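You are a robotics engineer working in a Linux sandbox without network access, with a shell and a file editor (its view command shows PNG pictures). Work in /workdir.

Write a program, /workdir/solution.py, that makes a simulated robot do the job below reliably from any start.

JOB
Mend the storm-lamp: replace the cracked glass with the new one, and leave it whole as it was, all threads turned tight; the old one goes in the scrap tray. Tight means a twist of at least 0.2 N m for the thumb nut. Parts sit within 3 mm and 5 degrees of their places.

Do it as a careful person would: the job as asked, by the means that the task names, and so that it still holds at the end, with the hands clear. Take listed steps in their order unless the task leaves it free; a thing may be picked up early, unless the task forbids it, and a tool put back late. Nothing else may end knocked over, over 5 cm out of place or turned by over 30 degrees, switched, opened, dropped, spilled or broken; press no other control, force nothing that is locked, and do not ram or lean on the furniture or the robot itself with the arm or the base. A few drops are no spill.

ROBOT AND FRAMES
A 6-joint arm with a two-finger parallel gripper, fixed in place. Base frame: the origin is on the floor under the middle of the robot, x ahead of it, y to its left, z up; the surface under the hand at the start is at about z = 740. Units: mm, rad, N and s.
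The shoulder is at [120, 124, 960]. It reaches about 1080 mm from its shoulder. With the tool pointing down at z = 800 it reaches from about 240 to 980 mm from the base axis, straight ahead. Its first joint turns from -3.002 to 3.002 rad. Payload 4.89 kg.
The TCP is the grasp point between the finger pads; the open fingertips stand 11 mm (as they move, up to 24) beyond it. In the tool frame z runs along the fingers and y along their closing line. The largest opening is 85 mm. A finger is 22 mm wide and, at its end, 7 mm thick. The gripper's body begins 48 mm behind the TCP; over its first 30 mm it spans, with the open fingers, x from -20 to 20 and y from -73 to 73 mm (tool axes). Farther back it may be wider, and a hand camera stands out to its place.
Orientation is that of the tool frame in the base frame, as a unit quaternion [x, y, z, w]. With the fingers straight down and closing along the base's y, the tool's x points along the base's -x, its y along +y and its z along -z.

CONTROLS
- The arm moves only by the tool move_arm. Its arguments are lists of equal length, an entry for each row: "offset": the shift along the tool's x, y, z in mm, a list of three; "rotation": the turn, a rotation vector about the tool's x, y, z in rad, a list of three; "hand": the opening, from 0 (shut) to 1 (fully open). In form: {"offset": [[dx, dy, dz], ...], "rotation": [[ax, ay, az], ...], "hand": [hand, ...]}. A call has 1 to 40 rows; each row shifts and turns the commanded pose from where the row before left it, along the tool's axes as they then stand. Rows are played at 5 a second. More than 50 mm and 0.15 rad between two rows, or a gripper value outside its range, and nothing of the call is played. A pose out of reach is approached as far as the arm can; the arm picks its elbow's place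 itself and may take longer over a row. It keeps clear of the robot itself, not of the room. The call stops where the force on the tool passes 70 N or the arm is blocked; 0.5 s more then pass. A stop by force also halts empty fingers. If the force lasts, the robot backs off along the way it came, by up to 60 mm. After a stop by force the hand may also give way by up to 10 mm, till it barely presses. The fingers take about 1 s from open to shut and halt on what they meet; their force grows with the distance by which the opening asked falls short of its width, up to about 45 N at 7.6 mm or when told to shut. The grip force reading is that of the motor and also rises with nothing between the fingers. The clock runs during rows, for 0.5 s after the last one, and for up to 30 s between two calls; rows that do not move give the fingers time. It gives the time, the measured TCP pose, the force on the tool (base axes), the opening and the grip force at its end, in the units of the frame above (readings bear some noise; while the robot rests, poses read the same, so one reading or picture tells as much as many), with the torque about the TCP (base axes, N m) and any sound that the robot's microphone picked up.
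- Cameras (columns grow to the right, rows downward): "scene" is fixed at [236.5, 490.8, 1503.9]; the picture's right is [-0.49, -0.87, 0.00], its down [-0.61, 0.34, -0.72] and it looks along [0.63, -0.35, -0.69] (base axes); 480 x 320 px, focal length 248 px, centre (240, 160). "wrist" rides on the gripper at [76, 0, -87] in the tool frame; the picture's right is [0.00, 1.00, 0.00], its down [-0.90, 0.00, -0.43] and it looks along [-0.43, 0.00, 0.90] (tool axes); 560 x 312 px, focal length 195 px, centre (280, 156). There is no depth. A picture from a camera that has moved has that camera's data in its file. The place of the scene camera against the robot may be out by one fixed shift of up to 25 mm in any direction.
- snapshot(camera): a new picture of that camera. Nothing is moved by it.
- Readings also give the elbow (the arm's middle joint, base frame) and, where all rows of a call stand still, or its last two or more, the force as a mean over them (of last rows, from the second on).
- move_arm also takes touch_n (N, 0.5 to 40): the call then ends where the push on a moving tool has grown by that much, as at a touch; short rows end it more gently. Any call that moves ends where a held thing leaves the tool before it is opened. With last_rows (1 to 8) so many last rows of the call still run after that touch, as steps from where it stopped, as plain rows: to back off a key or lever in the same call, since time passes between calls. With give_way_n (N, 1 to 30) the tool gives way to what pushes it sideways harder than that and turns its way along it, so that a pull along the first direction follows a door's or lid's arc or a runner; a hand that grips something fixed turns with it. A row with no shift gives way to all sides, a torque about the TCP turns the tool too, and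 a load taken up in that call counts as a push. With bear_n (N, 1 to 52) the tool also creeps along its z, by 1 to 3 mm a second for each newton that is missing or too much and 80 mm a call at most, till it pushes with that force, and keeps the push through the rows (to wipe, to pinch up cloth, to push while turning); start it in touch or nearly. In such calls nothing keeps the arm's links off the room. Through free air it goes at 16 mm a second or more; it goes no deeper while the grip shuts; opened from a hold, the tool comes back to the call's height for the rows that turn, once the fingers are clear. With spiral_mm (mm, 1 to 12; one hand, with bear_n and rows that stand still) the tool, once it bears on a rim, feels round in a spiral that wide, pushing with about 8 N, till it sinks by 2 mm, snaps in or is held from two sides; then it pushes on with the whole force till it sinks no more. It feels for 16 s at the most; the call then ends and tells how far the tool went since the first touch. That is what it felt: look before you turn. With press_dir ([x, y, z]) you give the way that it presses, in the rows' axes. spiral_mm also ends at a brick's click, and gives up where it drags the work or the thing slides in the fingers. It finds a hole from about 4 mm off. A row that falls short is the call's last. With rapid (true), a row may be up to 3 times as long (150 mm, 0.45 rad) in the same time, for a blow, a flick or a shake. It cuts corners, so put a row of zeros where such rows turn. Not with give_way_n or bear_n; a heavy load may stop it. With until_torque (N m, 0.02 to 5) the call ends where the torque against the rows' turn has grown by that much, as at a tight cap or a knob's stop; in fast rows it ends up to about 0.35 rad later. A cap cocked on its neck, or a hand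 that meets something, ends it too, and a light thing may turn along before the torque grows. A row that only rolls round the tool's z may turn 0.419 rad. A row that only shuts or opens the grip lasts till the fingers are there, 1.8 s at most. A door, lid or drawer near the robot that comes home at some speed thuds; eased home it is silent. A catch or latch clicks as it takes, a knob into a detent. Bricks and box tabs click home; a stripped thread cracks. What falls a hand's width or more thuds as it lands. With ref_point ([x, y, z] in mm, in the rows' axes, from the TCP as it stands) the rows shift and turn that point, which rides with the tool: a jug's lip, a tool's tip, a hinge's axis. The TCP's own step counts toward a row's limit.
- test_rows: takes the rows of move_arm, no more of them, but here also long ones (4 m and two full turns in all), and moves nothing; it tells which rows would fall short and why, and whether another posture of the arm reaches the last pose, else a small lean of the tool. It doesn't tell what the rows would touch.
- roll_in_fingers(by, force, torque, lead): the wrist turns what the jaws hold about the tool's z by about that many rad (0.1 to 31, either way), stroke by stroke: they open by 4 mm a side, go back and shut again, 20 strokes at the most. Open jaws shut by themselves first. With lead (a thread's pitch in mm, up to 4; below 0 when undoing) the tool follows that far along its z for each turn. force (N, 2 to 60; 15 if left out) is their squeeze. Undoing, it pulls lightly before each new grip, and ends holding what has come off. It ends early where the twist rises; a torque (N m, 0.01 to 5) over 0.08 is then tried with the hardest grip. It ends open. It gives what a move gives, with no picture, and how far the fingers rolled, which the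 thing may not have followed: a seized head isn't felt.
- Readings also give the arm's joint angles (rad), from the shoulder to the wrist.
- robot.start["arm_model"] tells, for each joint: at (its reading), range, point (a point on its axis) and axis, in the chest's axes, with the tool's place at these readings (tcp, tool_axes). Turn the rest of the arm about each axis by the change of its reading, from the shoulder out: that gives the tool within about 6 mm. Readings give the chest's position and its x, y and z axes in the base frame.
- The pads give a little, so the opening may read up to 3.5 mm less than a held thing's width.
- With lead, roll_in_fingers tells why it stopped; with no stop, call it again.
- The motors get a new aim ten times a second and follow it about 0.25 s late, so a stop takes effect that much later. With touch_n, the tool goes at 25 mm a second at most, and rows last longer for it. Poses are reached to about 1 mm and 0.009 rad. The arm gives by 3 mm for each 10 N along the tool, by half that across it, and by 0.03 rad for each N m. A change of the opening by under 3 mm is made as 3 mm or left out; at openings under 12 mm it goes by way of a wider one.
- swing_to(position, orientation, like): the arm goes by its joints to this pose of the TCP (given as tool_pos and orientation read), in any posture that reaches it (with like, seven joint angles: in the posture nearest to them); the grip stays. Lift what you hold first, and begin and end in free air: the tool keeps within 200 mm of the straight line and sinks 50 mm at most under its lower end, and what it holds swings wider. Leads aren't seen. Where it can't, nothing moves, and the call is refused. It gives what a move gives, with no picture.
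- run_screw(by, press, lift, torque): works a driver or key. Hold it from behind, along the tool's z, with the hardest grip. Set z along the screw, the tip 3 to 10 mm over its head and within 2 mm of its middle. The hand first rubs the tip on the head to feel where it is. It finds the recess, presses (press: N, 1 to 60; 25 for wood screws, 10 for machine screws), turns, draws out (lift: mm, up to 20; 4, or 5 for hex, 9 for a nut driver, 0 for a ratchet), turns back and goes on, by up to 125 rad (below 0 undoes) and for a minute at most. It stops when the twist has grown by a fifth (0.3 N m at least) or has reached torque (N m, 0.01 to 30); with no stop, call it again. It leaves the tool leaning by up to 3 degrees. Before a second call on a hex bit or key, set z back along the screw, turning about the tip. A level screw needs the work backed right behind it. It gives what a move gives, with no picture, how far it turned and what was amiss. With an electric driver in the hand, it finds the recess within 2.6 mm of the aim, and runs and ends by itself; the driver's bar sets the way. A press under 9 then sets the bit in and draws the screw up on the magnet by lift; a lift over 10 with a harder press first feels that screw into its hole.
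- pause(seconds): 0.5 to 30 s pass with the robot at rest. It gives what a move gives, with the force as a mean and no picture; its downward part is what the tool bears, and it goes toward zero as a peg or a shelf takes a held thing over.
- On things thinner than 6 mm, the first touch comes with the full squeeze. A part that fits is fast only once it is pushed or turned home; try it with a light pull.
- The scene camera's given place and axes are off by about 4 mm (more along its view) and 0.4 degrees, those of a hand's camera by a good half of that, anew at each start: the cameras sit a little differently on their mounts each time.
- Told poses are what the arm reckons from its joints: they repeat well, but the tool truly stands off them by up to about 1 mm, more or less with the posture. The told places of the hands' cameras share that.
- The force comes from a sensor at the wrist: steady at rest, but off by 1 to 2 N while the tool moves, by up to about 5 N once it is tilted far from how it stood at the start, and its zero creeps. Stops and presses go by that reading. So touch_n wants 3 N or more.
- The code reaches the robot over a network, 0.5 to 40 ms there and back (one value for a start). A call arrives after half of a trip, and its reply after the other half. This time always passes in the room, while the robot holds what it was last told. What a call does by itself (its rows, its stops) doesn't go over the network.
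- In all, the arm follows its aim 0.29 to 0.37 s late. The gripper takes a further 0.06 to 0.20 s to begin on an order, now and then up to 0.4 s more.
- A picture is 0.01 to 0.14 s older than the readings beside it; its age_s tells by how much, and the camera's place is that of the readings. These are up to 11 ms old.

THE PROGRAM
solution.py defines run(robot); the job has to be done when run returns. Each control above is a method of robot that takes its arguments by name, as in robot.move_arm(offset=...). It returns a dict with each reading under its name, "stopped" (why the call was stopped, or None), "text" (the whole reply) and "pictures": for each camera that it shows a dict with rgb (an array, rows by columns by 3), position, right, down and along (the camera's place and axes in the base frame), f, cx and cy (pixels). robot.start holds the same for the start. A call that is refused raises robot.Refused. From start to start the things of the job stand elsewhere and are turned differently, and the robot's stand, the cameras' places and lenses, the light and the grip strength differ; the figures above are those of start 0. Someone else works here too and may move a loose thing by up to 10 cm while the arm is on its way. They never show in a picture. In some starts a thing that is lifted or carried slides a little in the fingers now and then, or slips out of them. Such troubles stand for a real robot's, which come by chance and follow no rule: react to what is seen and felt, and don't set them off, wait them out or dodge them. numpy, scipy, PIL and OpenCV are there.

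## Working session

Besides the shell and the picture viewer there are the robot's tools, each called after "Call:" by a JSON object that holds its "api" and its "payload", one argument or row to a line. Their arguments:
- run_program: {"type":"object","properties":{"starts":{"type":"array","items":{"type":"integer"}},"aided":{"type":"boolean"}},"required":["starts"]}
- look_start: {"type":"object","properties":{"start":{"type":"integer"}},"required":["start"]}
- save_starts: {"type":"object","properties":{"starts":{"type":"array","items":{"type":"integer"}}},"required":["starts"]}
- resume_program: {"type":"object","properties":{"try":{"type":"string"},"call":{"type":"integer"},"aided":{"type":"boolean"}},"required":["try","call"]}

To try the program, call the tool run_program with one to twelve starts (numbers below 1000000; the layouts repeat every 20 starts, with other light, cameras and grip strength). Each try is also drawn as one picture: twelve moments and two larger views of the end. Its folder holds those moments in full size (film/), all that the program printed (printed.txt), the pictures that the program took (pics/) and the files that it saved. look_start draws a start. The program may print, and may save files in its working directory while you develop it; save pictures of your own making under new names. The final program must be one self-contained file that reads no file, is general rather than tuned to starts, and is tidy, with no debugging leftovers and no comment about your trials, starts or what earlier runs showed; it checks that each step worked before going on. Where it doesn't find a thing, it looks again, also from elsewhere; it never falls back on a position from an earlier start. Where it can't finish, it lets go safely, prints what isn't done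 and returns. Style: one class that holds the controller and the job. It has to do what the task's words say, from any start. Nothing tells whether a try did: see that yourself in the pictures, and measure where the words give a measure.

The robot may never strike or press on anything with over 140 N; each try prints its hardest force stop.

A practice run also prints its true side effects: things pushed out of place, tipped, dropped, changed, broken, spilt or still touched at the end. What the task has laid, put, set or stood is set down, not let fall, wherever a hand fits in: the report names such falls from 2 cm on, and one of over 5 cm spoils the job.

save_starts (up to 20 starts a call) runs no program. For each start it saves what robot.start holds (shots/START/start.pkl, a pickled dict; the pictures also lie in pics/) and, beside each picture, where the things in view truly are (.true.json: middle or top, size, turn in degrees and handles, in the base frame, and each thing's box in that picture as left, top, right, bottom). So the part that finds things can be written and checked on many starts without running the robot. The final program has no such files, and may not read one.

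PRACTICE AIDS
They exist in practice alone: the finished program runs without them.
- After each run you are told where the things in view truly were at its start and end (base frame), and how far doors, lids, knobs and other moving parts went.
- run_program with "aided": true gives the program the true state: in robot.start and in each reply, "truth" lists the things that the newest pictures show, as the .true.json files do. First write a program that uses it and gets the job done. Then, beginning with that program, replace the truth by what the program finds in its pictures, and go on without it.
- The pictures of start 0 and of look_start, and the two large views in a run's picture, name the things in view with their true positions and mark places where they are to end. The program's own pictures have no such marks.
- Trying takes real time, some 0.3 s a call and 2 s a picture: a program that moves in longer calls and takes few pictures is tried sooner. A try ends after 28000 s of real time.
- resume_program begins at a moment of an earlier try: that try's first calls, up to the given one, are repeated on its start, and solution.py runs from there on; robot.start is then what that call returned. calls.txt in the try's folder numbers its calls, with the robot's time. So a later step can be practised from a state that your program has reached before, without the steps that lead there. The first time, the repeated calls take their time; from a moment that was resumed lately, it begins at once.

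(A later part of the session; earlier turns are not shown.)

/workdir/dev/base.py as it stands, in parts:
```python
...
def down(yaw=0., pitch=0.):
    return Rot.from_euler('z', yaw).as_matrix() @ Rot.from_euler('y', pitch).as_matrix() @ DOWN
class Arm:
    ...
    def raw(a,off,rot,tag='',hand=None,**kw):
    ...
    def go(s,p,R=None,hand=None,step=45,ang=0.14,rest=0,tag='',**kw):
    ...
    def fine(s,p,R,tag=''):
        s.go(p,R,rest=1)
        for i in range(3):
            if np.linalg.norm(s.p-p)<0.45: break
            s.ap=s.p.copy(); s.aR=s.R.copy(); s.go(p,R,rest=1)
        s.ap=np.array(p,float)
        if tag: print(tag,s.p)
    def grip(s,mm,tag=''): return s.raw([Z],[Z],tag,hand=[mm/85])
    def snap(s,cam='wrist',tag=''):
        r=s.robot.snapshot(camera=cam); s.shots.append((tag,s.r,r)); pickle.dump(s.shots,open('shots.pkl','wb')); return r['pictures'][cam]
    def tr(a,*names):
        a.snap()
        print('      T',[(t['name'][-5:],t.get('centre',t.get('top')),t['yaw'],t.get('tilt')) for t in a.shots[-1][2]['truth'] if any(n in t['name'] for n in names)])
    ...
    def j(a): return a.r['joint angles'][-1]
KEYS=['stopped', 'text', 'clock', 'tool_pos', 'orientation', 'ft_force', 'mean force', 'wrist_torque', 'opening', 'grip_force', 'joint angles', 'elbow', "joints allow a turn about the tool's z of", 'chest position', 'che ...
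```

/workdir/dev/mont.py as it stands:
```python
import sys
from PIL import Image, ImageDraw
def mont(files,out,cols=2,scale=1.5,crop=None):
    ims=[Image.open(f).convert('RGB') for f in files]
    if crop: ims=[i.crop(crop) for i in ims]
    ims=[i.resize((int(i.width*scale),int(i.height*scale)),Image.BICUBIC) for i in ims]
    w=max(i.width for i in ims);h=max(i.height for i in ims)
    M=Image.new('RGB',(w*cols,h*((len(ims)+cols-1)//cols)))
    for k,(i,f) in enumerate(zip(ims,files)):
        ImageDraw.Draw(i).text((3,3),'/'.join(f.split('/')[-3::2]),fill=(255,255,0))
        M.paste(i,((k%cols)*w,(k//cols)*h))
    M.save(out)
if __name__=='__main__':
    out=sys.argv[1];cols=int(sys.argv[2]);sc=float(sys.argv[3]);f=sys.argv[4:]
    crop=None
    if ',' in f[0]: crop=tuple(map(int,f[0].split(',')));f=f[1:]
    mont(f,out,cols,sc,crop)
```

```bash
cd /workdir; D=$(ls -d runs/* | tail -1); echo $D; cat $D/printed.txt | cut -c1-220 | head -32; ls $D/film
```

```text
runs/007_start0
glass (1, 0) [651.3 210.6 881.8] [([651.0, 210.0, 846.0], -77.0, 0)] -> [651.1 210.6 866.4] [0.4, 0.2, 0.2] [([651.0, 210.0, 830.0], -77.0, 0)] [([650.0, 210.0, 818.0], -90.0, 0)]
glass (2, 0) [651.8 210.1 882. ] [([652.0, 209.0, 846.0], -77.0, 0)] -> [651.7 209.7 874.4] [0.5, -0.2, 0.5] [([652.0, 209.0, 838.0], -77.0, 0)] [([650.0, 210.0, 818.0], -90.0, 0)]
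glass (3, 0) [653.  210.2 881.8] [([653.0, 209.0, 846.0], -77.0, 0)] -> [653.  210.  874.3] [0.4, -0.1, 0.4] [([653.0, 209.0, 838.0], -77.0, 0)] [([650.0, 210.0, 818.0], -90.0, 0)]
glass (0, -2) [650.4 207.9 881.9] [([650.0, 207.0, 846.0], -77.0, 0)] -> [650.3 208.  874.3] [0.1, -0.2, 1.0] [([651.0, 207.0, 838.0], -77.0, 0)] [([650.0, 210.0, 818.0], -90.0, 0)]
glass (0, 0) [649.9 209.7 882.2] [([650.0, 209.0, 846.0], -77.0, 0)] -> [649.8 209.7 874. ] [0.4, 0.3, 0.8] [([650.0, 209.0, 838.0], -77.0, 1)] [([650.0, 210.0, 818.0], -90.0, 0)]
hood (1, 0) [649.4 211.5 933.2] [([645.0, 209.0, 906.0], -83.0, 13)] -> [650.  211.6 933.4] [1.0, -0.1, 1.4] [([646.0, 209.0, 906.0], -83.0, 13)]
hood (1.7, 0) [651.2 209.6 938.1] [([648.0, 207.0, 910.0], -83.0, 12)] -> [650.6 208.9 932.8] [-5.7, 0.9, 0.5] [([647.0, 208.0, 905.0], -83.0, 13)]
hood (2.5, 0) [652.4 209.9 938.1] [([648.0, 209.0, 911.0], -84.0, 13)] -> [651.1 210.4 936.6] [-6.2, -1.3, -0.9] [([647.0, 210.0, 909.0], -84.0, 13)]
hood (0, 1.7) [650.5 212.3 938.7] [([647.0, 211.0, 911.0], -83.0, 13)] -> [649.8 213.6 933.1] [-0.3, -0.7, 0.2] [([646.0, 211.0, 906.0], -83.0, 13)]
hood (0, -2.5) [650.4 207.1 938.7] [([646.0, 207.0, 911.0], -84.0, 14)] -> [650.4 207.5 933.5] [1.7, 2.8, 0.7] [([646.0, 207.0, 906.0], -84.0, 14)]
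hood (0, 0) [649.7 210.  937.7] [([645.0, 209.0, 910.0], -83.0, 14)] -> [649.2 211.2 934.1] [-0.3, -0.7, 0.5] [([645.0, 210.0, 907.0], -83.0, 14)]
      T [(' hood', [645.0, 210.0, 904.0], -84.0, 9), (' base', [649.0, 210.0, 818.0], -91.0, 0)]
nut 353.1 [481.5, 129.3, 767.7] j -0.017 F [0.21, -0.07, 0.72] T [0.04, 0.04, 0.01] o 26.4 44.6  
nut (1, 0) [650.9 150.6 930.2] ([650.0, 151.0, 911.0], -133.0, 0) -> [651.  150.5 923.6] [0.2, -0.2, 0.8] ([650.0, 151.0, 905.0], -133.0, 0)
nut (1.7, 0) [651.5 149.9 929.7] ([651.0, 150.0, 912.0], -133.0, 0) -> [651.3 149.9 923.6] [0.3, -0.2, 0.8] ([651.0, 150.0, 905.0], -133.0, 0)
nut (2.5, 0) [652.4 149.6 928.9] ([652.0, 150.0, 911.0], -133.0, 0) -> [652.5 149.7 923.5] [0.5, -0.1, 0.9] ([652.0, 150.0, 905.0], -133.0, 0)
nut (0, 1.7) [649.5 152.6 930. ] ([649.0, 153.0, 912.0], -133.0, 0) -> [649.2 152.5 923.5] [0.0, -0.3, 0.4] ([649.0, 153.0, 905.0], -133.0, 0)
nut (0, -2.5) [650.  147.2 930. ] ([649.0, 148.0, 911.0], -133.0, 0) -> [650.5 147.1 923.5] [0.1, -0.3, 0.8] ([650.0, 147.0, 905.0], -133.0, 0)
nut (0, 0) [650.1 150.3 930.3] ([649.0, 151.0, 912.0], -133.0, 0) -> [649.4 150.1 922.6] [-0.1, -0.9, -0.5] ([649.0, 150.0, 904.0], -133.0, 0)
0 [652.  148.9 921.9] [-0.11, -0.17, 0.03] ([650.0, 148.0, 898.0], -99.0, 0)
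1 [649.8 148.1 920.8] [-0.01, 0.1, 0.03] ([650.0, 149.0, 897.0], -65.0, 0)
2 [649.5 147.9 919.3] [-0.13, 0.17, 0.03] ([650.0, 149.0, 896.0], -29.0, 0)
3 [649.9 147.9 917.9] [-0.17, 0.04, 0.02] ([651.0, 149.0, 895.0], 4.0, 0)
4 [650.2 148.1 916.5] [0.16, -0.01, 0.04] ([651.0, 149.0, 895.0], 36.0, 0)
5 [650.3 149.  916.1] [0.07, -0.03, -0.02] ([651.0, 148.0, 894.0], -21.0, 0)
tight -2.775 0.02 ([651.0, 148.0, 894.0], -25.0, 0) [([650.0, 208.0, 818.0], -90.0, 0)] None []
tight -2.693 0.02 ([651.0, 148.0, 894.0], -30.0, 0) [([650.0, 208.0, 818.0], -90.0, 0)] None []
tight -2.613 0.04 ([651.0, 148.0, 894.0], -35.0, 0) [([650.0, 208.0, 818.0], -90.0, 0)] None []
tight -2.532 0.03 ([651.0, 148.0, 894.0], -39.0, 0) [([650.0, 208.0, 818.0], -90.0, 0)] None []
tight -2.457 0.02 ([651.0, 148.0, 894.0], -43.0, 0) [([650.0, 208.0, 818.0], -90.0, 0)] None []
tight -2.374 0.02 ([651.0, 148.0, 894.0], -48.0, 0) [([650.0, 208.0, 818.0], -90.0, 0)] None []
tight -2.295 0.02 ([651.0, 148.0, 894.0], -53.0, 0) [([650.0, 208.0, 818.0], -90.0, 0)] None []
00_239s.png
01_252s.png
02_280s.png
03_296s.png
04_313s.png
05_331s.png
06_368s.png
07_387s.png
08_411s.png
09_432s.png
10_479s.png
11_483s.png
```

```bash
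cd /workdir; D=runs/007_start0; F=($(ls $D/pics/*wrist.png)); echo ${F[@]}; python3 dev/mont.py pics/a.png 3 1.2 ${F[@]:1:6}; python3 -c "
from PIL import Image
print(Image.open('$D/film/03_296s.png').size, Image.open('$D/film.png').size)"
```

```text
runs/007_start0/pics/177_wrist.png runs/007_start0/pics/204_wrist.png runs/007_start0/pics/215_wrist.png runs/007_start0/pics/253_wrist.png runs/007_start0/pics/256_wrist.png runs/007_start0/pics/269_wrist.png runs/007_start0/pics/361_wrist.png
(640, 400) (1280, 1000)
```

View /workdir/pics/a.png

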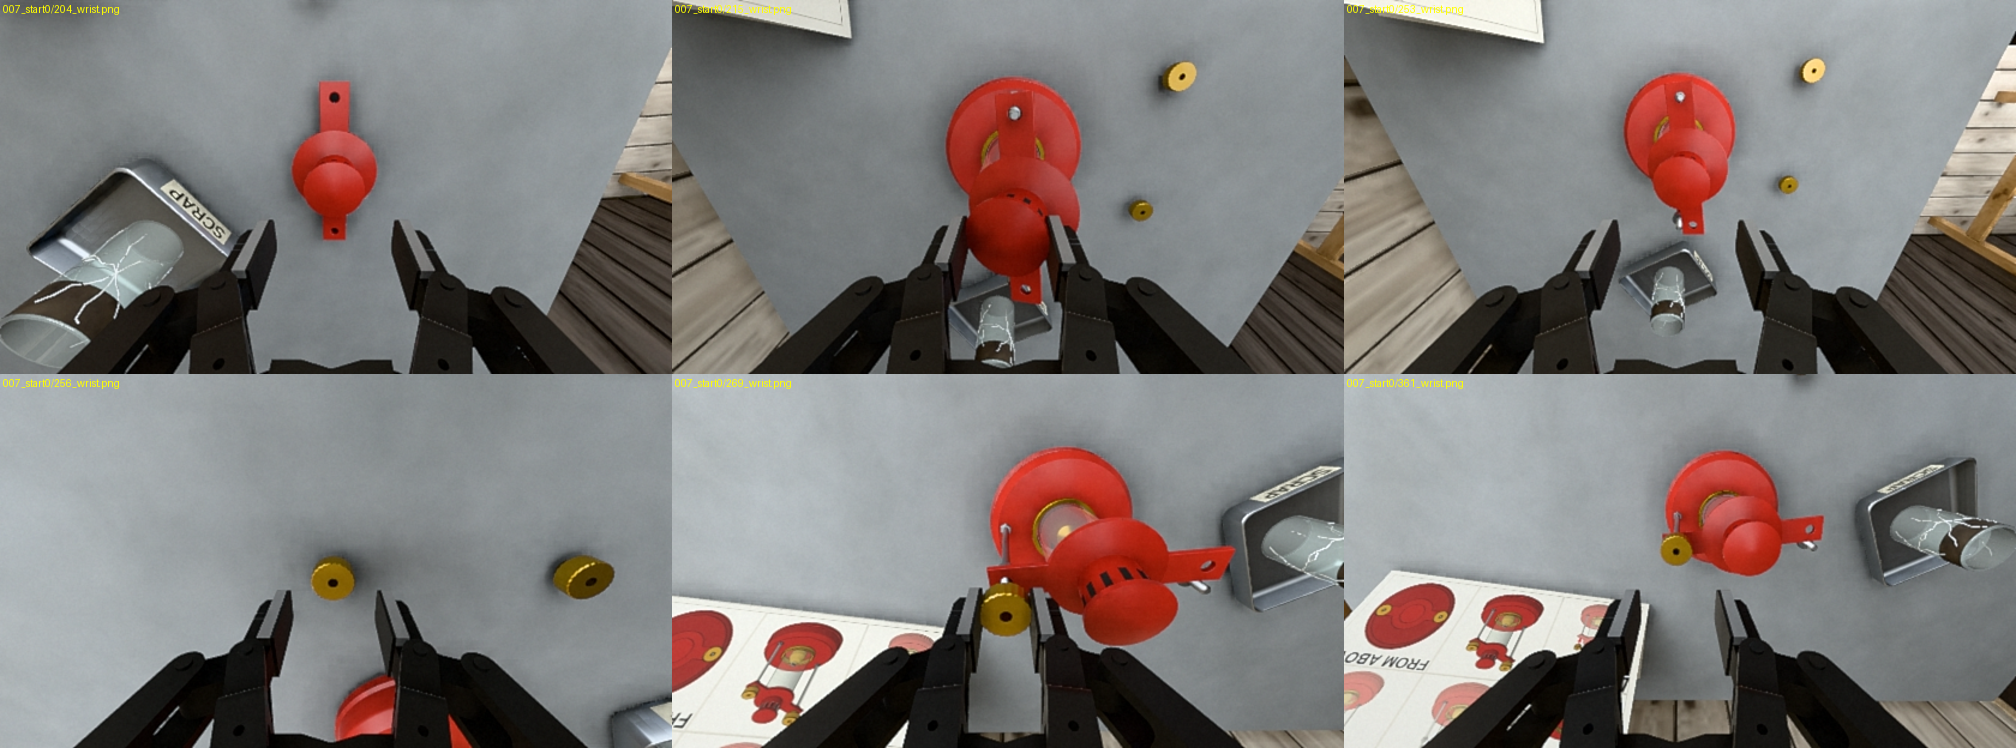

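View /workdir/runs/007_start0/film.png

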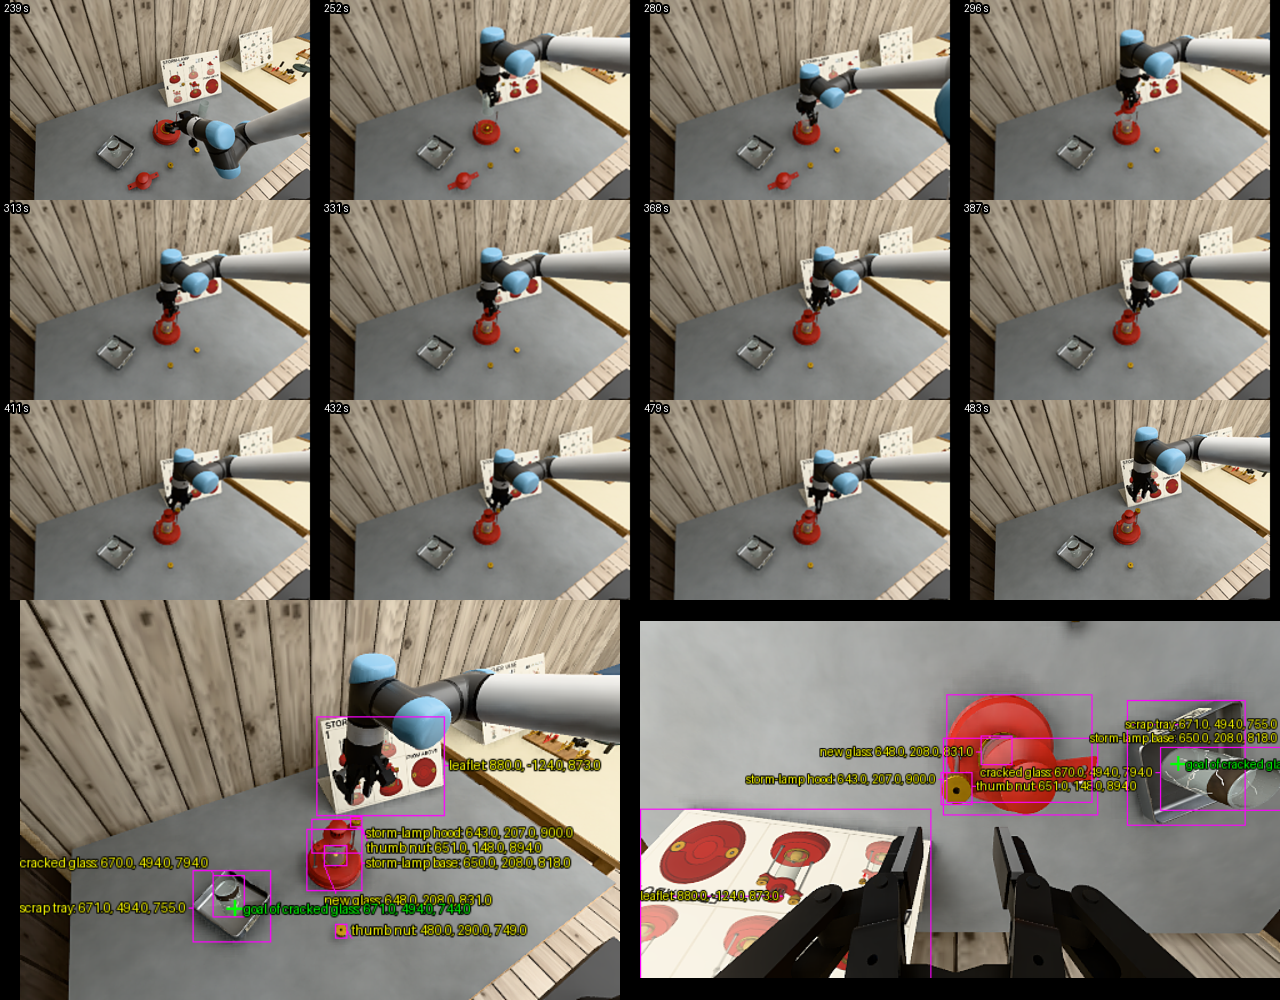

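```bash
cd /workdir; cat > dev/geo.py <<'EOF'
import numpy as np, json, cv2
from PIL import Image
def load(path):
    c=json.load(open(path.replace('.png','.json'))); c={k:np.array(v) if isinstance(v,list) else v for k,v in c.items()}
    c['rgb']=np.array(Image.open(path).convert('RGB')); return c
def proj(c,P):
    d=np.asarray(P,float)-c['position']; z=d@c['along']
    return np.stack([c['cx']+c['f']*(d@c['right'])/z, c['cy']+c['f']*(d@c['down'])/z],-1)
def plane(c,o,u,v,us,vs):
    P=np.array(o)+us[None,:,None]*np.array(u)+vs[:,None,None]*np.array(v)
    q=proj(c,P).astype(np.float32)-0.5
    return cv2.remap(c['rgb'],q[...,0],q[...,1],cv2.INTER_CUBIC)
EOF
python3 - <<'EOF'
import sys; sys.path.insert(0,'dev')
from geo import *
out=[]
for f in ['runs/002_start0/pics/009_wrist.png','runs/005_start0/pics/165_wrist.png']:
    c=load(f); print(c['position'])
    s=6
    us=np.arange(-85*s,85*s)/s; vs=np.arange(935*s,735*s,-1)/s
    im=plane(c,[650,210,0],[0,1,0],[0,0,1],us,vs).copy()
    for z in range(740,935,10):
        cv2.line(im,(0,(935-z)*s),(30,(935-z)*s),(255,255,0)); cv2.putText(im,str(z),(32,(935-z)*s+4),0,0.45,(255,255,0))
        for y in range(-80,81,10): cv2.circle(im,((85+y)*s,(935-z)*s),1,(0,255,255),-1)
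    out.append(im)
Image.fromarray(np.hstack(out)).save('pics/a.png')
EOF
```

```text
[441.7 210.  931.1]
[464.7 210.4 925.1]
```

View /workdir/pics/a.png

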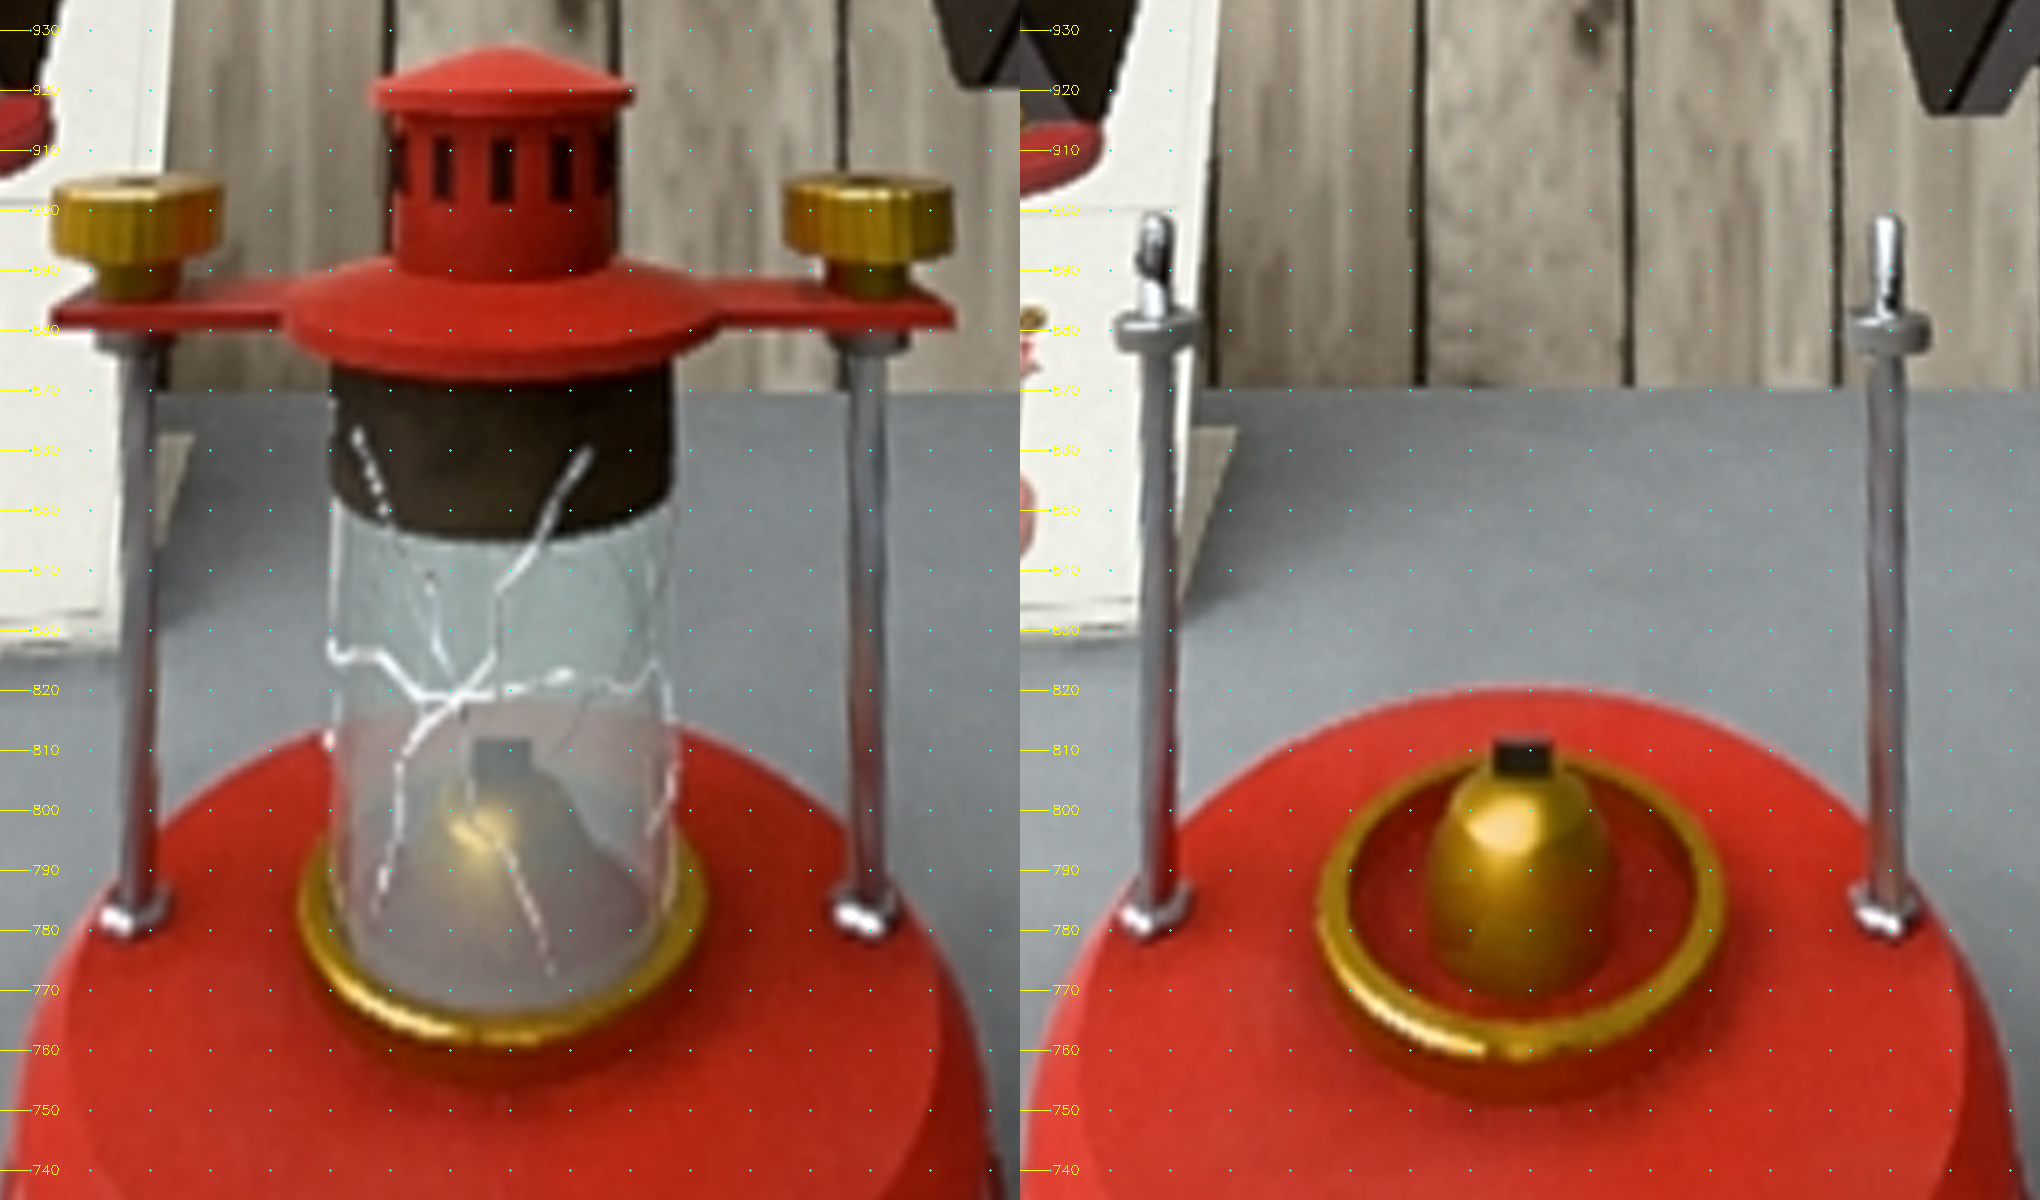

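```bash
cd /workdir; cat dev/base.py > solution.py; cat >> solution.py <<'EOF'
def V(xy,z): return np.array([xy[0],xy[1],z],float)
def T(a,n): return [t for t in a.r['truth'] if n in t['name']]
def run(robot):
    a=Arm(robot)
    def carry(name,P,z,op,grip,yawf):
        a.go(V(P,950),down(),hand=op/85,rest=1); a.go(V(P,z+70),rest=12); a.snap(); a.grip(op)
        t=min(T(a,name),key=lambda t:np.linalg.norm(np.array(t['centre'][:2])-P)); P=np.array(t['centre'][:2])
        R=down(yawf(t)); a.go(V(P,z+70),R); a.fine(V(P,z),R); a.grip(grip)
        last=None
        def log(tag):
            nonlocal last
            t=min(T(a,name),key=lambda t:np.linalg.norm(np.array(t['centre'])-a.p))
            rel=a.R.T@(np.array(t['centre'])-a.p); yaw=(t['yaw']-np.degrees(np.arctan2(-a.R[1,0],-a.R[0,0]))+180)%360-180
            s=np.r_[rel,yaw,t['tilt']]
            if last is None or np.abs(s-last).max()>1.3 or a.r['stopped'] or tag=='end':
                print('  ',name,tag,a.r['clock'],'z',a.p[2],np.round(s,1),a.r['opening'],a.r['grip_force'],(a.r['stopped'] or '')[:50]); last=s
        log('grip')
        for dz in (10,10,20,40,60): a.go(a.ap+[0,0,dz]); log('up')
        for dy in (100,100,-100,-100): a.go(a.ap+[-dy*.3,dy*.5,0]); log('side')
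        a.go(a.ap,down(yawf(t)+0.8)); log('turn'); a.go(a.ap,R); log('turn')
        a.go(V(P,z+25)); log('end'); a.go(V(P,z-8),step=3,touch_n=4); a.grip(op); a.go(V(P,950)); return P
    H=np.array((481,430)); G=np.array((668,-60)); N=np.array((481,130))
    for k in range(3):
        H=carry('hood',H,781,62,0 if k!=1 else 39,lambda t:np.radians(t['yaw']+180))
        G=carry('new',G,815,80,0,lambda t:0)
        N=carry('nut',N,766,45,0,lambda t:0)
EOF
```

```text
(no output)
```

Call:
{"api": "resume_program", "payload": {
  "try": "005_start0",
  "call": 137,
  "aided": true
}}

```text
start 0: the program ran to its end; ended at 550 s after 217 calls; force stops 0; side effects: none; picture: runs/008_start0/film.png
truly, at the start (base frame, mm): new glass middle [668.0, -60.0, 790.0], turned -167.0 degrees; storm-lamp hood middle [650.0, 210.0, 899.0], turned -90.0 degrees; thumb nut middle [650.0, 270.0, 893.0], turned -90.0 degrees; thumb nut middle [650.0, 150.0, 893.0], turned -90.0 degrees; cracked glass middle [650.0, 210.0, 830.0], turned -90.0 degrees; scrap tray top [671.0, 494.0, 744.0], turned -60.0 degrees; leaflet middle [880.0, -124.0, 873.0], turned -99.0 degrees; storm-lamp base middle [650.0, 210.0, 818.0], turned -90.0 degrees
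truly, at the end (base frame, mm): new glass middle [601.0, 71.0, 767.0], turned 152.0 degrees; storm-lamp hood middle [483.0, 429.0, 765.0], turned -94.0 degrees; thumb nut middle [480.0, 290.0, 749.0], turned -136.0 degrees; thumb nut middle [481.0, 130.0, 749.0], turned -134.0 degrees; cracked glass middle [670.0, 494.0, 794.0], turned -180.0 degrees; scrap tray top [671.0, 494.0, 744.0], turned -60.0 degrees; storm-lamp base middle [650.0, 210.0, 818.0], turned -90.0 degrees
6.2 -179.1    0. ] 43.7 17.7 
   new grip 391.1 z 815.2 [-1.00e-01  3.00e-01  2.52e+01 -1.68e+02  0.00e+00] 55.9 43.1 
   new side 398.0 z 954.7 [ 38.  -42.8 185.5 153.   89. ] 35.3 1.0 stopped in row 2: the held thing left the tool; th
   new side 399.1 z 955.3 [ 70.5  14.3 187.4 151.   90. ] 0.0 33.9 
   new side 400.2 z 954.2 [100.8  64.6 186.5 151.   90. ] 0.0 34.7 
   new turn 402.1 z 954.3 [ 23.7 117.  186.7 105.1  90. ] 0.0 34.5 
   new turn 404.0 z 954.2 [100.8  64.4 186.3 151.1  90. ] 0.0 34.5 
   new end 405.2 z 839.6 [100.9  64.7  71.7 151.   90. ] 0.0 34.8 
   nut grip 425.0 z 765.9 [   0.2    0.3   16.9 -129.     0. ] 26.4 44.7 
   nut end 439.0 z 791.4 [   0.6   -0.    16.4 -129.2    0. ] 26.4 44.4 
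   hood grip 461.3 z 781.6 [ 1.00e-01 -5.00e-01  1.66e+01  1.80e+02  0.00e+00] 43.7 43.8 
   hood up 463.0 z 800.6 [  -0.2   -0.    15.6 -179.9    0. ] 43.7 44.0 
   hood up 463.9 z 820.9 [  0.3   0.2  15.9 180.    0. ] 43.7 44.1 
   hood up 464.8 z 861.0 [ 3.000e-01  1.000e-01  1.600e+01 -1.799e+02  0.000e+00] 43.7 43.3 
   hood side 467.0 z 921.5 [  0.3  -0.4  16.5 180.    0. ] 43.7 44.1 
   hood side 471.1 z 920.8 [   0.3    0.5   15.8 -179.9    0. ] 43.7 43.9 
   hood turn 473.0 z 920.6 [ -0.   -0.5  15.6 179.5   0. ] 43.7 44.2 
   hood end 476.1 z 805.7 [  0.2  -0.6  15.7 179.9   0. ] 43.7 44.0 
   new grip 497.5 z 818.5 [ -0.5  12.7  50.5 147.8  90. ] 0.0 34.7 
   new up 498.4 z 824.9 [-14.7   3.8  56.9 147.8  90. ] 0.0 34.9 stopped in row 1: the held thing left the tool; th
   new up 499.3 z 834.8 [-23.8  -1.1  66.8 147.8  90. ] 0.0 35.6 
   new up 500.1 z 854.8 [-24.1  -1.3  86.8 147.8  90. ] 0.0 35.1 
   new up 501.0 z 894.6 [-24.   -1.2 126.6 147.8  90. ] 0.0 35.0 
   new up 502.1 z 954.9 [-23.6  -1.3 186.9 147.8  90. ] 0.0 34.7 
   new side 503.2 z 954.7 [-53.8 -50.7 186.9 147.8  90. ] 0.0 34.8 
   new side 504.3 z 955.0 [ -83.3 -101.   187.4  147.8   90. ] 0.0 35.2 
   new side 506.3 z 954.8 [-54.3 -52.  186.8 147.8  90. ] 0.0 35.3 
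   new side 507.3 z 955.5 [-24.3  -2.4 187.5 147.8  90. ] 0.0 35.4 
   new turn 509.2 z 955.5 [-15.6 -19.7 187.4 102.2  90. ] 0.0 34.6 
   new turn 511.1 z 955.6 [-24.3  -2.4 187.6 148.1  90. ] 0.0 35.5 
   new end 512.4 z 840.2 [-23.5  -1.9  72.2 148.   90. ] 0.0 35.1 
   nut grip 529.9 z 766.1 [   0.4   -0.    17.1 -129.     1. ] 26.4 44.8 
   nut turn 541.0 z 905.8 [   1.6    0.    16.8 -133.8    0. ] 25.9 44.9 
   nut end 544.2 z 790.3 [ 1.200e+00  1.000e-01  1.630e+01 -1.332e+02  0.000e+00] 25.9 45.0
```

```bash
cd /workdir; D=$(ls -d runs/* | tail -1); echo $D; cat $D/printed.txt | cut -c1-220 | head -20
```

```text
runs/008_start0
   hood grip 255.2 z 781.5 [ 1.000e-01 -0.000e+00  1.550e+01  1.799e+02  0.000e+00] 43.7 43.5 
   hood turn 266.0 z 921.6 [   0.9   -0.3   15.6 -179.6    1. ] 43.7 44.1 
   hood turn 267.9 z 921.0 [  0.5   0.   16.  179.9   0. ] 43.7 43.2 
   hood end 269.2 z 807.0 [4.000e-01 1.000e-01 1.600e+01 1.798e+02 0.000e+00] 43.7 43.9 
   new grip 289.8 z 815.2 [   0.3    0.6   25.2 -166.8    0. ] 55.9 44.0 
   new turn 300.6 z 954.4 [-1.000e-01 -8.000e-01  2.540e+01 -1.665e+02  0.000e+00] 55.9 43.6 
   new end 303.8 z 839.8 [   0.2    0.2   24.8 -167.1    0. ] 55.9 43.6 
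   nut grip 322.9 z 766.2 [  -0.2    0.5   17.2 -129.1    0. ] 26.4 44.4 
   nut end 336.8 z 791.0 [   0.5    0.    17.  -129.2    0. ] 26.4 44.3 
   hood grip 356.5 z 781.2 [  -0.2   -0.3   16.2 -179.8    0. ] 43.7 17.5 
   hood end 371.5 z 806.2 [  -0.4    0.5   16.2 -179.1    0. ] 43.7 17.7 
   new grip 391.1 z 815.2 [-1.00e-01  3.00e-01  2.52e+01 -1.68e+02  0.00e+00] 55.9 43.1 
   new side 398.0 z 954.7 [ 38.  -42.8 185.5 153.   89. ] 35.3 1.0 stopped in row 2: the held thing left the tool; th
   new side 399.1 z 955.3 [ 70.5  14.3 187.4 151.   90. ] 0.0 33.9 
   new side 400.2 z 954.2 [100.8  64.6 186.5 151.   90. ] 0.0 34.7 
   new turn 402.1 z 954.3 [ 23.7 117.  186.7 105.1  90. ] 0.0 34.5 
   new turn 404.0 z 954.2 [100.8  64.4 186.3 151.1  90. ] 0.0 34.5 
   new end 405.2 z 839.6 [100.9  64.7  71.7 151.   90. ] 0.0 34.8 
   nut grip 425.0 z 765.9 [   0.2    0.3   16.9 -129.     0. ] 26.4 44.7 
   nut end 439.0 z 791.4 [   0.6   -0.    16.4 -129.2    0. ] 26.4 44.4 
```

```bash
cd /workdir; cat dev/base.py > solution.py; cat >> solution.py <<'EOF'
np.set_printoptions(suppress=True)
def V(xy,z): return np.array([xy[0],xy[1],z],float)
def T(a,n): return [(t.get('centre',t.get('top')),t['yaw'],t.get('tilt')) for t in a.r['truth'] if n in t['name']]
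def spiral(a,name,mm=3,n=6):
    t0=a.r['clock']
    r=a.raw([Z]*3,[Z]*3,bear_n=n,spiral_mm=mm); print('   spiral',round(r['clock']-t0,1),a.p,r['ft_force'],T(a,name)[-1],T(a,'base'),r['stopped'])
def run(robot):
    a=Arm(robot)
    L=np.array([650,210.]); G=(668,-60)
    a.go(V(G,950),down(),hand=1,rest=1)
    a.fine(V(G,820),down()); a.grip(0)
    a.go(V(G,1010)); a.go(V(L,1010),down(np.pi/2)); a.fine(V(L,895),down(np.pi/2)); a.snap()
    for d in ((2,0),(-1,-2.5),(1,1.5)):
        a.fine(V(L+d,876),down(np.pi/2)); p=a.p; t=T(a,'new')
        r=a.go(V(L+d,850),step=2,touch_n=4); print('glass',d,p,t,'->',a.p,r['ft_force'],T(a,'new'))
        spiral(a,'new')
        if d!=(1,1.5): a.go(a.p+[0,0,16])
    a.grip(72); a.go(V(L,960),rest=1)
    H=(481,430)
    a.go(V(L,1000)); a.go(V(H,1000),hand=62/85); a.go(V(H,850),down(np.radians(85)),rest=10); a.snap(); H=T(a,'hood')[0][0][:2]
    a.fine(V(H,780),down(np.radians(T(a,'hood')[0][1]+180))); a.grip(0)
    a.go(V(H,960)); a.go(V(L,960),down(np.pi/2)); a.fine(V(L,945),down(np.pi/2)); a.snap()
    for d in ((0,0),(0.9,0),(0,-0.9),(2,0),(-1,-2)):
        a.fine(V(L+d,936),down(np.pi/2)); p=a.p; t=T(a,'hood')
        r=a.go(V(L+d,908),step=2,touch_n=4); print('hood',d,p,t,'->',a.p,r['ft_force'],T(a,'hood'))
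        if a.p[2]>916: spiral(a,'hood')
        if d!=(-1,-2): a.go(V(a.p,938))
    a.grip(62); a.go(V(L,1000),rest=1); a.tr('hood','base')
    N,P=np.array((650,150)),(481,130)
    a.go(V(P,1000),down(),hand=45/85); a.go(V(P,800),rest=10); a.snap(); P=min([t[0][:2] for t in T(a,'nut')],key=lambda p:p[1]); a.fine(V(P,768),down()); a.grip(0,'nut')
    a.go(V(P,950)); a.go(V(N,950)); a.fine(V(N,930),down()); a.snap()
    for d in ((0,0),(0.6,0),(0,-0.6),(1.7,0),(-1,-2)):
        a.fine(V(N+d,928),down()); p=a.p; t=T(a,'nut')
        r=a.go(V(N+d,910),step=2,touch_n=4); print('nut',d,p,t[-1],'->',a.p,r['ft_force'],T(a,'nut')[-1])
        if a.p[2]>920: spiral(a,'nut')
        if d!=(-1,-2): a.go(V(a.p,930))
    a.grip(40); a.roll(-2.85-a.j()); a.grip(0)
    for k in range(9):
        r=a.roll(5.7,5.7/6.283,until_torque=0.15); print(k,a.p,r['wrist_torque'],T(a,'nut')[-1],r['stopped'])
        a.grip(40); a.roll(-2.85-a.j()); a.grip(0)
        if r['stopped'] and k>4: break
    for k in range(20):
        r=a.raw([Z],[[0,0,.1]]); print('tight',a.j(),r['wrist_torque'][2],T(a,'nut')[-1],T(a,'base'),r['stopped'])
    a.grip(40,'open'); a.go(V(N,1000)); a.roll(np.arctan2(-a.aR[1,0],-a.aR[0,0])); a.tr('nut','hood','base')
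    a.go([560,-80,1000],down())
    for pitch,roll in ((.35,0),(.6,0),(.8,0),(1.0,0),(-.8,0),(-1.1,0),(-1.3,0),(0,.6),(0.6,.6)):
        R=down(0,pitch)@Rot.from_euler('x',roll).as_matrix()
        a.go([560,-80,900],R,hand=27/85); a.go([560,-80,840],R,rest=2); r=a.go([560,-80,740],R,step=5,touch_n=6); print('hull',pitch,roll,a.p,np.round(a.R[2],3),(r['stopped'] or '')[:60]); a.go([560,-80,900])
EOF
```

```text
(no output)
```

Call:
{"api": "resume_program", "payload": {
  "try": "005_start0",
  "call": 137,
  "aided": true
}}

```text
start 0: the program ran to its end; ended at 716 s after 220 calls; force stops 0; side effects: storm base was pushed out of place; picture: runs/009_start0/film.png
truly, at the start (base frame, mm): new glass middle [668.0, -60.0, 790.0], turned -167.0 degrees; storm-lamp hood middle [650.0, 210.0, 899.0], turned -90.0 degrees; thumb nut middle [650.0, 270.0, 893.0], turned -90.0 degrees; thumb nut middle [650.0, 150.0, 893.0], turned -90.0 degrees; cracked glass middle [650.0, 210.0, 830.0], turned -90.0 degrees; scrap tray top [671.0, 494.0, 744.0], turned -60.0 degrees; leaflet middle [880.0, -124.0, 873.0], turned -99.0 degrees; storm-lamp base middle [650.0, 210.0, 818.0], turned -90.0 degrees
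truly, at the end (base frame, mm): new glass middle [621.0, 161.0, 830.0], turned -25.0 degrees; storm-lamp hood middle [636.0, 233.0, 876.0], turned 21.0 degrees; thumb nut middle [480.0, 290.0, 749.0], turned -136.0 degrees; cracked glass middle [670.0, 494.0, 794.0], turned -180.0 degrees; scrap tray top [671.0, 494.0, 744.0], turned -60.0 degrees; storm-lamp base middle [619.0, 162.0, 818.0], turned -50.0 degrees; leaflet middle [880.0, -124.0, 873.0], turned -99.0 degrees
-50.0, 0)] None
tight -1.958 -0.01 ([336.0, 527.0, 754.0], 110.0, 90) [([619.0, 162.0, 818.0], -50.0, 0)] None
tight -1.854 0.01 ([336.0, 527.0, 754.0], 110.0, 90) [([619.0, 162.0, 818.0], -50.0, 0)] None
tight -1.752 0.01 ([336.0, 527.0, 754.0], 110.0, 90) [([619.0, 162.0, 818.0], -50.0, 0)] None
tight -1.653 0.02 ([336.0, 527.0, 754.0], 110.0, 90) [([619.0, 162.0, 818.0], -50.0, 0)] None
tight -1.555 0.01 ([336.0, 527.0, 754.0], 110.0, 90) [([619.0, 162.0, 818.0], -50.0, 0)] None
tight -1.454 -0.01 ([336.0, 527.0, 754.0], 110.0, 90) [([619.0, 162.0, 818.0], -50.0, 0)] None
tight -1.356 0.01 ([336.0, 527.0, 754.0], 110.0, 90) [([619.0, 162.0, 818.0], -50.0, 0)] None
tight -1.251 0.02 ([336.0, 527.0, 754.0], 110.0, 90) [([619.0, 162.0, 818.0], -50.0, 0)] None
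tight -1.154 0.0 ([336.0, 527.0, 754.0], 110.0, 90) [([619.0, 162.0, 818.0], -50.0, 0)] None
tight -1.056 0.0 ([336.0, 527.0, 754.0], 110.0, 90) [([619.0, 162.0, 818.0], -50.0, 0)] None
tight -0.956 0.0 ([336.0, 527.0, 754.0], 110.0, 90) [([619.0, 162.0, 818.0], -50.0, 0)] None
tight -0.853 0.0 ([336.0, 527.0, 754.0], 110.0, 90) [([619.0, 162.0, 818.0], -50.0, 0)] None
open 636.1 [648.4, 151.4, 904.1] j -0.853 F [-0.07, 0.14, 0.39] T [-0.03, 0.03, 0.0] o 40.1 0.1  
      T [(' hood', [636.0, 233.0, 876.0], 21.0, 28), ('b nut', [480.0, 290.0, 749.0], -136.0, 0), ('b nut', [336.0, 527.0, 754.0], 110.0, 90), (' base', [619.0, 162.0, 818.0], -50.0, 0)]
hull 0.35 0 [559.8 -79.8 765.9] [ 0.345 -0.001 -0.939] stopped in row 17: the force on the tool changed by as much 
hull 0.6 0 [559.6 -79.7 765.4] [ 0.562  0.002 -0.827] stopped in row 17: the force on the tool changed by as much 
hull 0.8 0 [559.8 -80.4 764. ] [ 0.72  -0.001 -0.694] stopped in row 17: the force on the tool changed by as much 
hull 1.0 0 [560.1 -79.9 761.7] [ 0.842  0.001 -0.539] stopped in row 18: the force on the tool changed by as much 
hull -0.8 0 [559.7 -79.9 764.3] [-0.721 -0.004 -0.693] stopped in row 17: the force on the tool changed by as much 
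   extra out of reach, approached as far as the arm can row 8 (row 8: the arm would meet the robot's body; short by 5.0 mm and 0.0 rad)
hull -1.1 0 [560.2 -80.4 808.7] [-0.89   0.001 -0.455] 
   extra out of reach, approached as far as the arm can row 9 (row 9: the arm would meet the robot's body; short by 5.0 mm and 0.0 rad)
hull -1.3 0 [560.7 -79.9 872.6] [-0.964  0.001 -0.268] 
hull 0 0.6 [560.3 -79.7 873. ] [ 0.001 -0.562 -0.827] 
hull 0.6 0.6 [561.1 -80.2 873.9] [ 0.567 -0.463 -0.681]
```

```bash
cd /workdir; D=$(ls -d runs/* | tail -1); echo $D; cat $D/printed.txt | cut -c1-330 | head -42
```

```text
runs/009_start0
glass (2, 0) [651.8 210.4 876.3] [([652.0, 210.0, 846.0], -77.0, 0)] -> [652.  210.3 868.2] [0.3, -0.3, 0.7] [([652.0, 210.0, 838.0], -77.0, 0)]
   extra the tool went since the first touch [-0.6, 0.2, -7.6]
   spiral 6.4 [651.4 210.7 860.6] [-0.7, 0.0, 0.1] ([651.0, 210.0, 830.0], -77.0, 1) [([650.0, 210.0, 818.0], -90.0, 0)] stopped in row 3: it sank and bears again, or is held from two sides; the commanded pose is now the measured one
glass (-1, -2.5) [648.5 208.  876.2] [([649.0, 207.0, 846.0], -77.0, 1)] -> [648.6 208.2 868.3] [0.3, -0.8, 0.6] [([649.0, 207.0, 838.0], -77.0, 1)]
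   extra the tool went since the first touch [0.1, -3.4, -0.1]
   spiral 17.3 [648.7 204.8 868.2] [1.5, -0.1, 5.2] ([649.0, 204.0, 838.0], -77.0, 0) [([650.0, 210.0, 818.0], -90.0, 0)] None
glass (1, 1.5) [651.3 211.3 876. ] [([651.0, 211.0, 846.0], -77.0, 1)] -> [651.  211.8 860.3] [0.5, -0.1, 0.7] [([651.0, 211.0, 830.0], -77.0, 1)]
   extra the tool went since the first touch [-2.1, -0.5, -0.3]
   spiral 17.3 [648.7 211.2 859.9] [-0.1, 0.6, 4.1] ([649.0, 211.0, 830.0], -72.0, 0) [([650.0, 210.0, 818.0], -90.0, 0)] None
hood (0, 0) [650.4 210.1 936.1] [([650.0, 210.0, 922.0], -86.0, 1)] -> [650.1 210.3 929.4] [0.3, -0.3, 0.8] [([650.0, 210.0, 915.0], -85.0, 0)]
   extra the tool went since the first touch [-0.3, 0.2, -16.1]
   spiral 12.5 [650.  210.3 913.2] [0.3, -0.1, 1.0] ([650.0, 210.0, 899.0], -89.0, 0) [([650.0, 210.0, 818.0], -89.0, 0)] stopped in row 3: it sank and bears again, or is held from two sides; the commanded pose is now the measured one
hood (0.9, 0) [650.7 210.3 935.9] [([651.0, 210.0, 921.0], -85.0, 0)] -> [651.3 210.  929.1] [0.5, -0.3, 1.2] [([651.0, 210.0, 915.0], -84.0, 0)]
   extra the tool went since the first touch [2.0, 7.0, -8.0]
   spiral 12.7 [653.3 216.8 921.4] [0.8, 0.2, 0.6] ([654.0, 215.0, 907.0], -85.0, 7) [([650.0, 211.0, 818.0], -89.0, 0)] stopped in row 3: it sank and bears again, or is held from two sides; the commanded pose is now the measured one
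hood (0, -0.9) [649.9 208.9 936.1] [([650.0, 207.0, 922.0], -84.0, 6)] -> [649.9 208.7 929.2] [0.7, -0.3, 0.8] [([650.0, 209.0, 915.0], -84.0, 0)]
   extra the tool went since the first touch [0.7, 0.3, -16.1]
   spiral 11.6 [650.6 208.9 913.1] [-0.2, 0.5, 1.1] ([651.0, 209.0, 899.0], -87.0, 0) [([651.0, 210.0, 818.0], -88.0, 0)] stopped in row 3: it sank and bears again, or is held from two sides; the commanded pose is now the measured one
hood (2, 0) [652.  209.7 936.1] [([652.0, 210.0, 922.0], -83.0, 3)] -> [651.9 210.1 929.1] [0.2, -0.1, 0.6] [([652.0, 210.0, 915.0], -83.0, 0)]
   extra the tool went since the first touch [2.8, 4.5, -7.8]
   spiral 10.0 [654.7 214.4 921.2] [-0.3, 1.0, 1.1] ([655.0, 212.0, 907.0], -84.0, 7) [([651.0, 210.0, 818.0], -88.0, 0)] stopped in row 3: it sank and bears again, or is held from two sides; the commanded pose is now the measured one
hood (-1, -2) [649.4 208.6 935. ] [([650.0, 207.0, 921.0], -83.0, 5)] -> [650.  208.3 928.9] [0.9, -0.5, 0.9] [([650.0, 208.0, 915.0], -83.0, 0)]
   extra the tool went since the first touch [4.2, 7.5, -8.1]
   spiral 16.7 [653.8 216.  920.9] [-0.1, -1.7, 1.4] ([654.0, 214.0, 907.0], -85.0, 7) [([651.0, 210.0, 818.0], -88.0, 0)] stopped in row 3: it sank and bears again, or is held from two sides; the commanded pose is now the measured one
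      T [(' hood', [654.0, 214.0, 907.0], -85.0, 8), (' base', [651.0, 210.0, 818.0], -88.0, 0)]
nut 442.6 [480.8, 129.8, 768.3] j -0.005 F [-0.41, -0.34, 0.64] T [0.07, -0.07, 0.02] o 26.9 45.0  
nut (0, 0) [650.5 150.4 928.9] ([651.0, 151.0, 910.0], -131.0, 1) -> [650.6 150.4 929.1] [0.0, -0.1, 1.7] ([651.0, 151.0, 910.0], -131.0, 1)
   extra the tool went since the first touch [0.6, 1.9, -0.8]
   spiral 17.3 [651.3 151.8 928.4] [-1.7, -1.9, 6.7] ([651.0, 152.0, 909.0], -132.0, 1) [([651.0, 210.0, 818.0], -88.0, 0)] None
nut (0.6, 0) [650.6 150.1 928.3] ([650.0, 150.0, 909.0], -132.0, 1) -> [650.8 149.8 928.2] [-0.4, 0.1, 1.9] ([651.0, 150.0, 909.0], -132.0, 2)
   extra the tool went since the first touch [2.6, -0.4, -10.7]
   spiral 8.0 [653.2 149.3 917.8] [0.6, 0.4, 0.8] ([653.0, 150.0, 899.0], -133.0, 0) [([651.0, 210.0, 818.0], -88.0, 0)] stopped in row 3: it sank and bears again, or is held from two sides; the commanded pose is now the measured one
nut (0, -0.6) [650.  149.7 927.6] ([650.0, 150.0, 909.0], -133.0, 1) -> [650.2 149.7 924. ] [0.0, -0.1, 0.8] ([650.0, 150.0, 905.0], -133.0, 1)
   extra the tool went since the first touch [1.3, -4.5, -6.2]
   spiral 7.7 [651.8 145.2 917.7] [0.3, 0.2, 0.3] ([652.0, 146.0, 899.0], -133.0, 0) [([651.0, 206.0, 818.0], -89.0, 0)] stopped in row 3: it sank and bears again, or is held from two sides; the commanded pose is now the measured one
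nut (1.7, 0) [652.1 149.4 927.4] ([652.0, 150.0, 909.0], -133.0, 0) -> [652.  149.4 923.9] [-0.2, -0.2, 0.6] ([652.0, 150.0, 905.0], -133.0, 0)
   extra the tool went since the first touch [0.5, 1.2, -6.9]
   spiral 4.2 [652.7 150.9 917.1] [0.4, 0.5, 1.0] ([653.0, 151.0, 898.0], -133.0, 0) [([650.0, 202.0, 818.0], -89.0, 0)] stopped in row 3: it sank and bears again, or is held from two sides; the commanded pose is now the measured one
nut (-1, -2) [648.8 148.4 928.1] ([649.0, 149.0, 909.0], -133.0, 1) -> [649.3 148.3 924. ] [0.2, 0.1, 0.5] ([650.0, 148.0, 905.0], -134.0, 1)
   extra the tool went since the first touch [-0.9, 3.2, -7.0]
   spiral 5.1 [648.3 151.3 916.8] [0.3, 0.0, 1.1] ([649.0, 152.0, 898.0], -134.0, 1) [([650.0, 202.0, 818.0], -89.0, 0)] stopped in row 3: it sank and bears again, or is held from two sides; the commanded pose is now the measured one
0 [648.3 151.4 915.5] [0.0, 0.02, 0.0] ([336.0, 527.0, 754.0], 110.0, 90) None
```

```bash
cd /workdir; cat dev/base.py > solution.py; cat >> solution.py <<'EOF'
def V(xy,z): return np.array([xy[0],xy[1],z],float)
def T(a,n): return [t for t in a.r['truth'] if n in t['name']]
def camat(a,c,yaw,pitch,tag):
    R=down(yaw,pitch); a.ap=a.p.copy(); a.aR=a.R.copy(); a.go(np.array(c)-R@np.array([76,0,-87.]),R,rest=1); a.snap(tag=tag)
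def run(robot):
    a=Arm(robot)
    L=np.array(T(a,'hood')[0]['centre'][:2]); G=np.array(T(a,'new')[0]['centre'][:2]); Y=np.array(T(a,'tray')[0].get('top',T(a,'tray')[0].get('centre'))[:2])
    a.go(V(a.p,max(a.p[2],1100)))
    camat(a,[600,250,1290],0,0.25,'high')
    for dy in (-230,230,0): camat(a,V(L+[-30,dy],1210),0,0.25,'survey')
    a.go(V(L,1030),down(),rest=1); a.snap(tag='cal')
    a.go(V(L,965),down(),rest=1); a.snap(tag='cal')
    for yaw in (2.0,-2.0):
        a.roll(np.arctan2(-a.aR[1,0],-a.aR[0,0])-yaw); a.raw([Z],[Z]); a.snap(tag='cal')
    a.roll(np.arctan2(-a.aR[1,0],-a.aR[0,0]))
    camat(a,V(L,1060),0,0.4,'cal')
    camat(a,V(Y+[-20,0],1100),0,0.25,'tray')
    camat(a,V(G+[-20,0],1100),0,0.25,'glass')
    a.go(V(G,960),down(),rest=1); a.snap(tag='glass')
EOF
```

```text
(no output)
```

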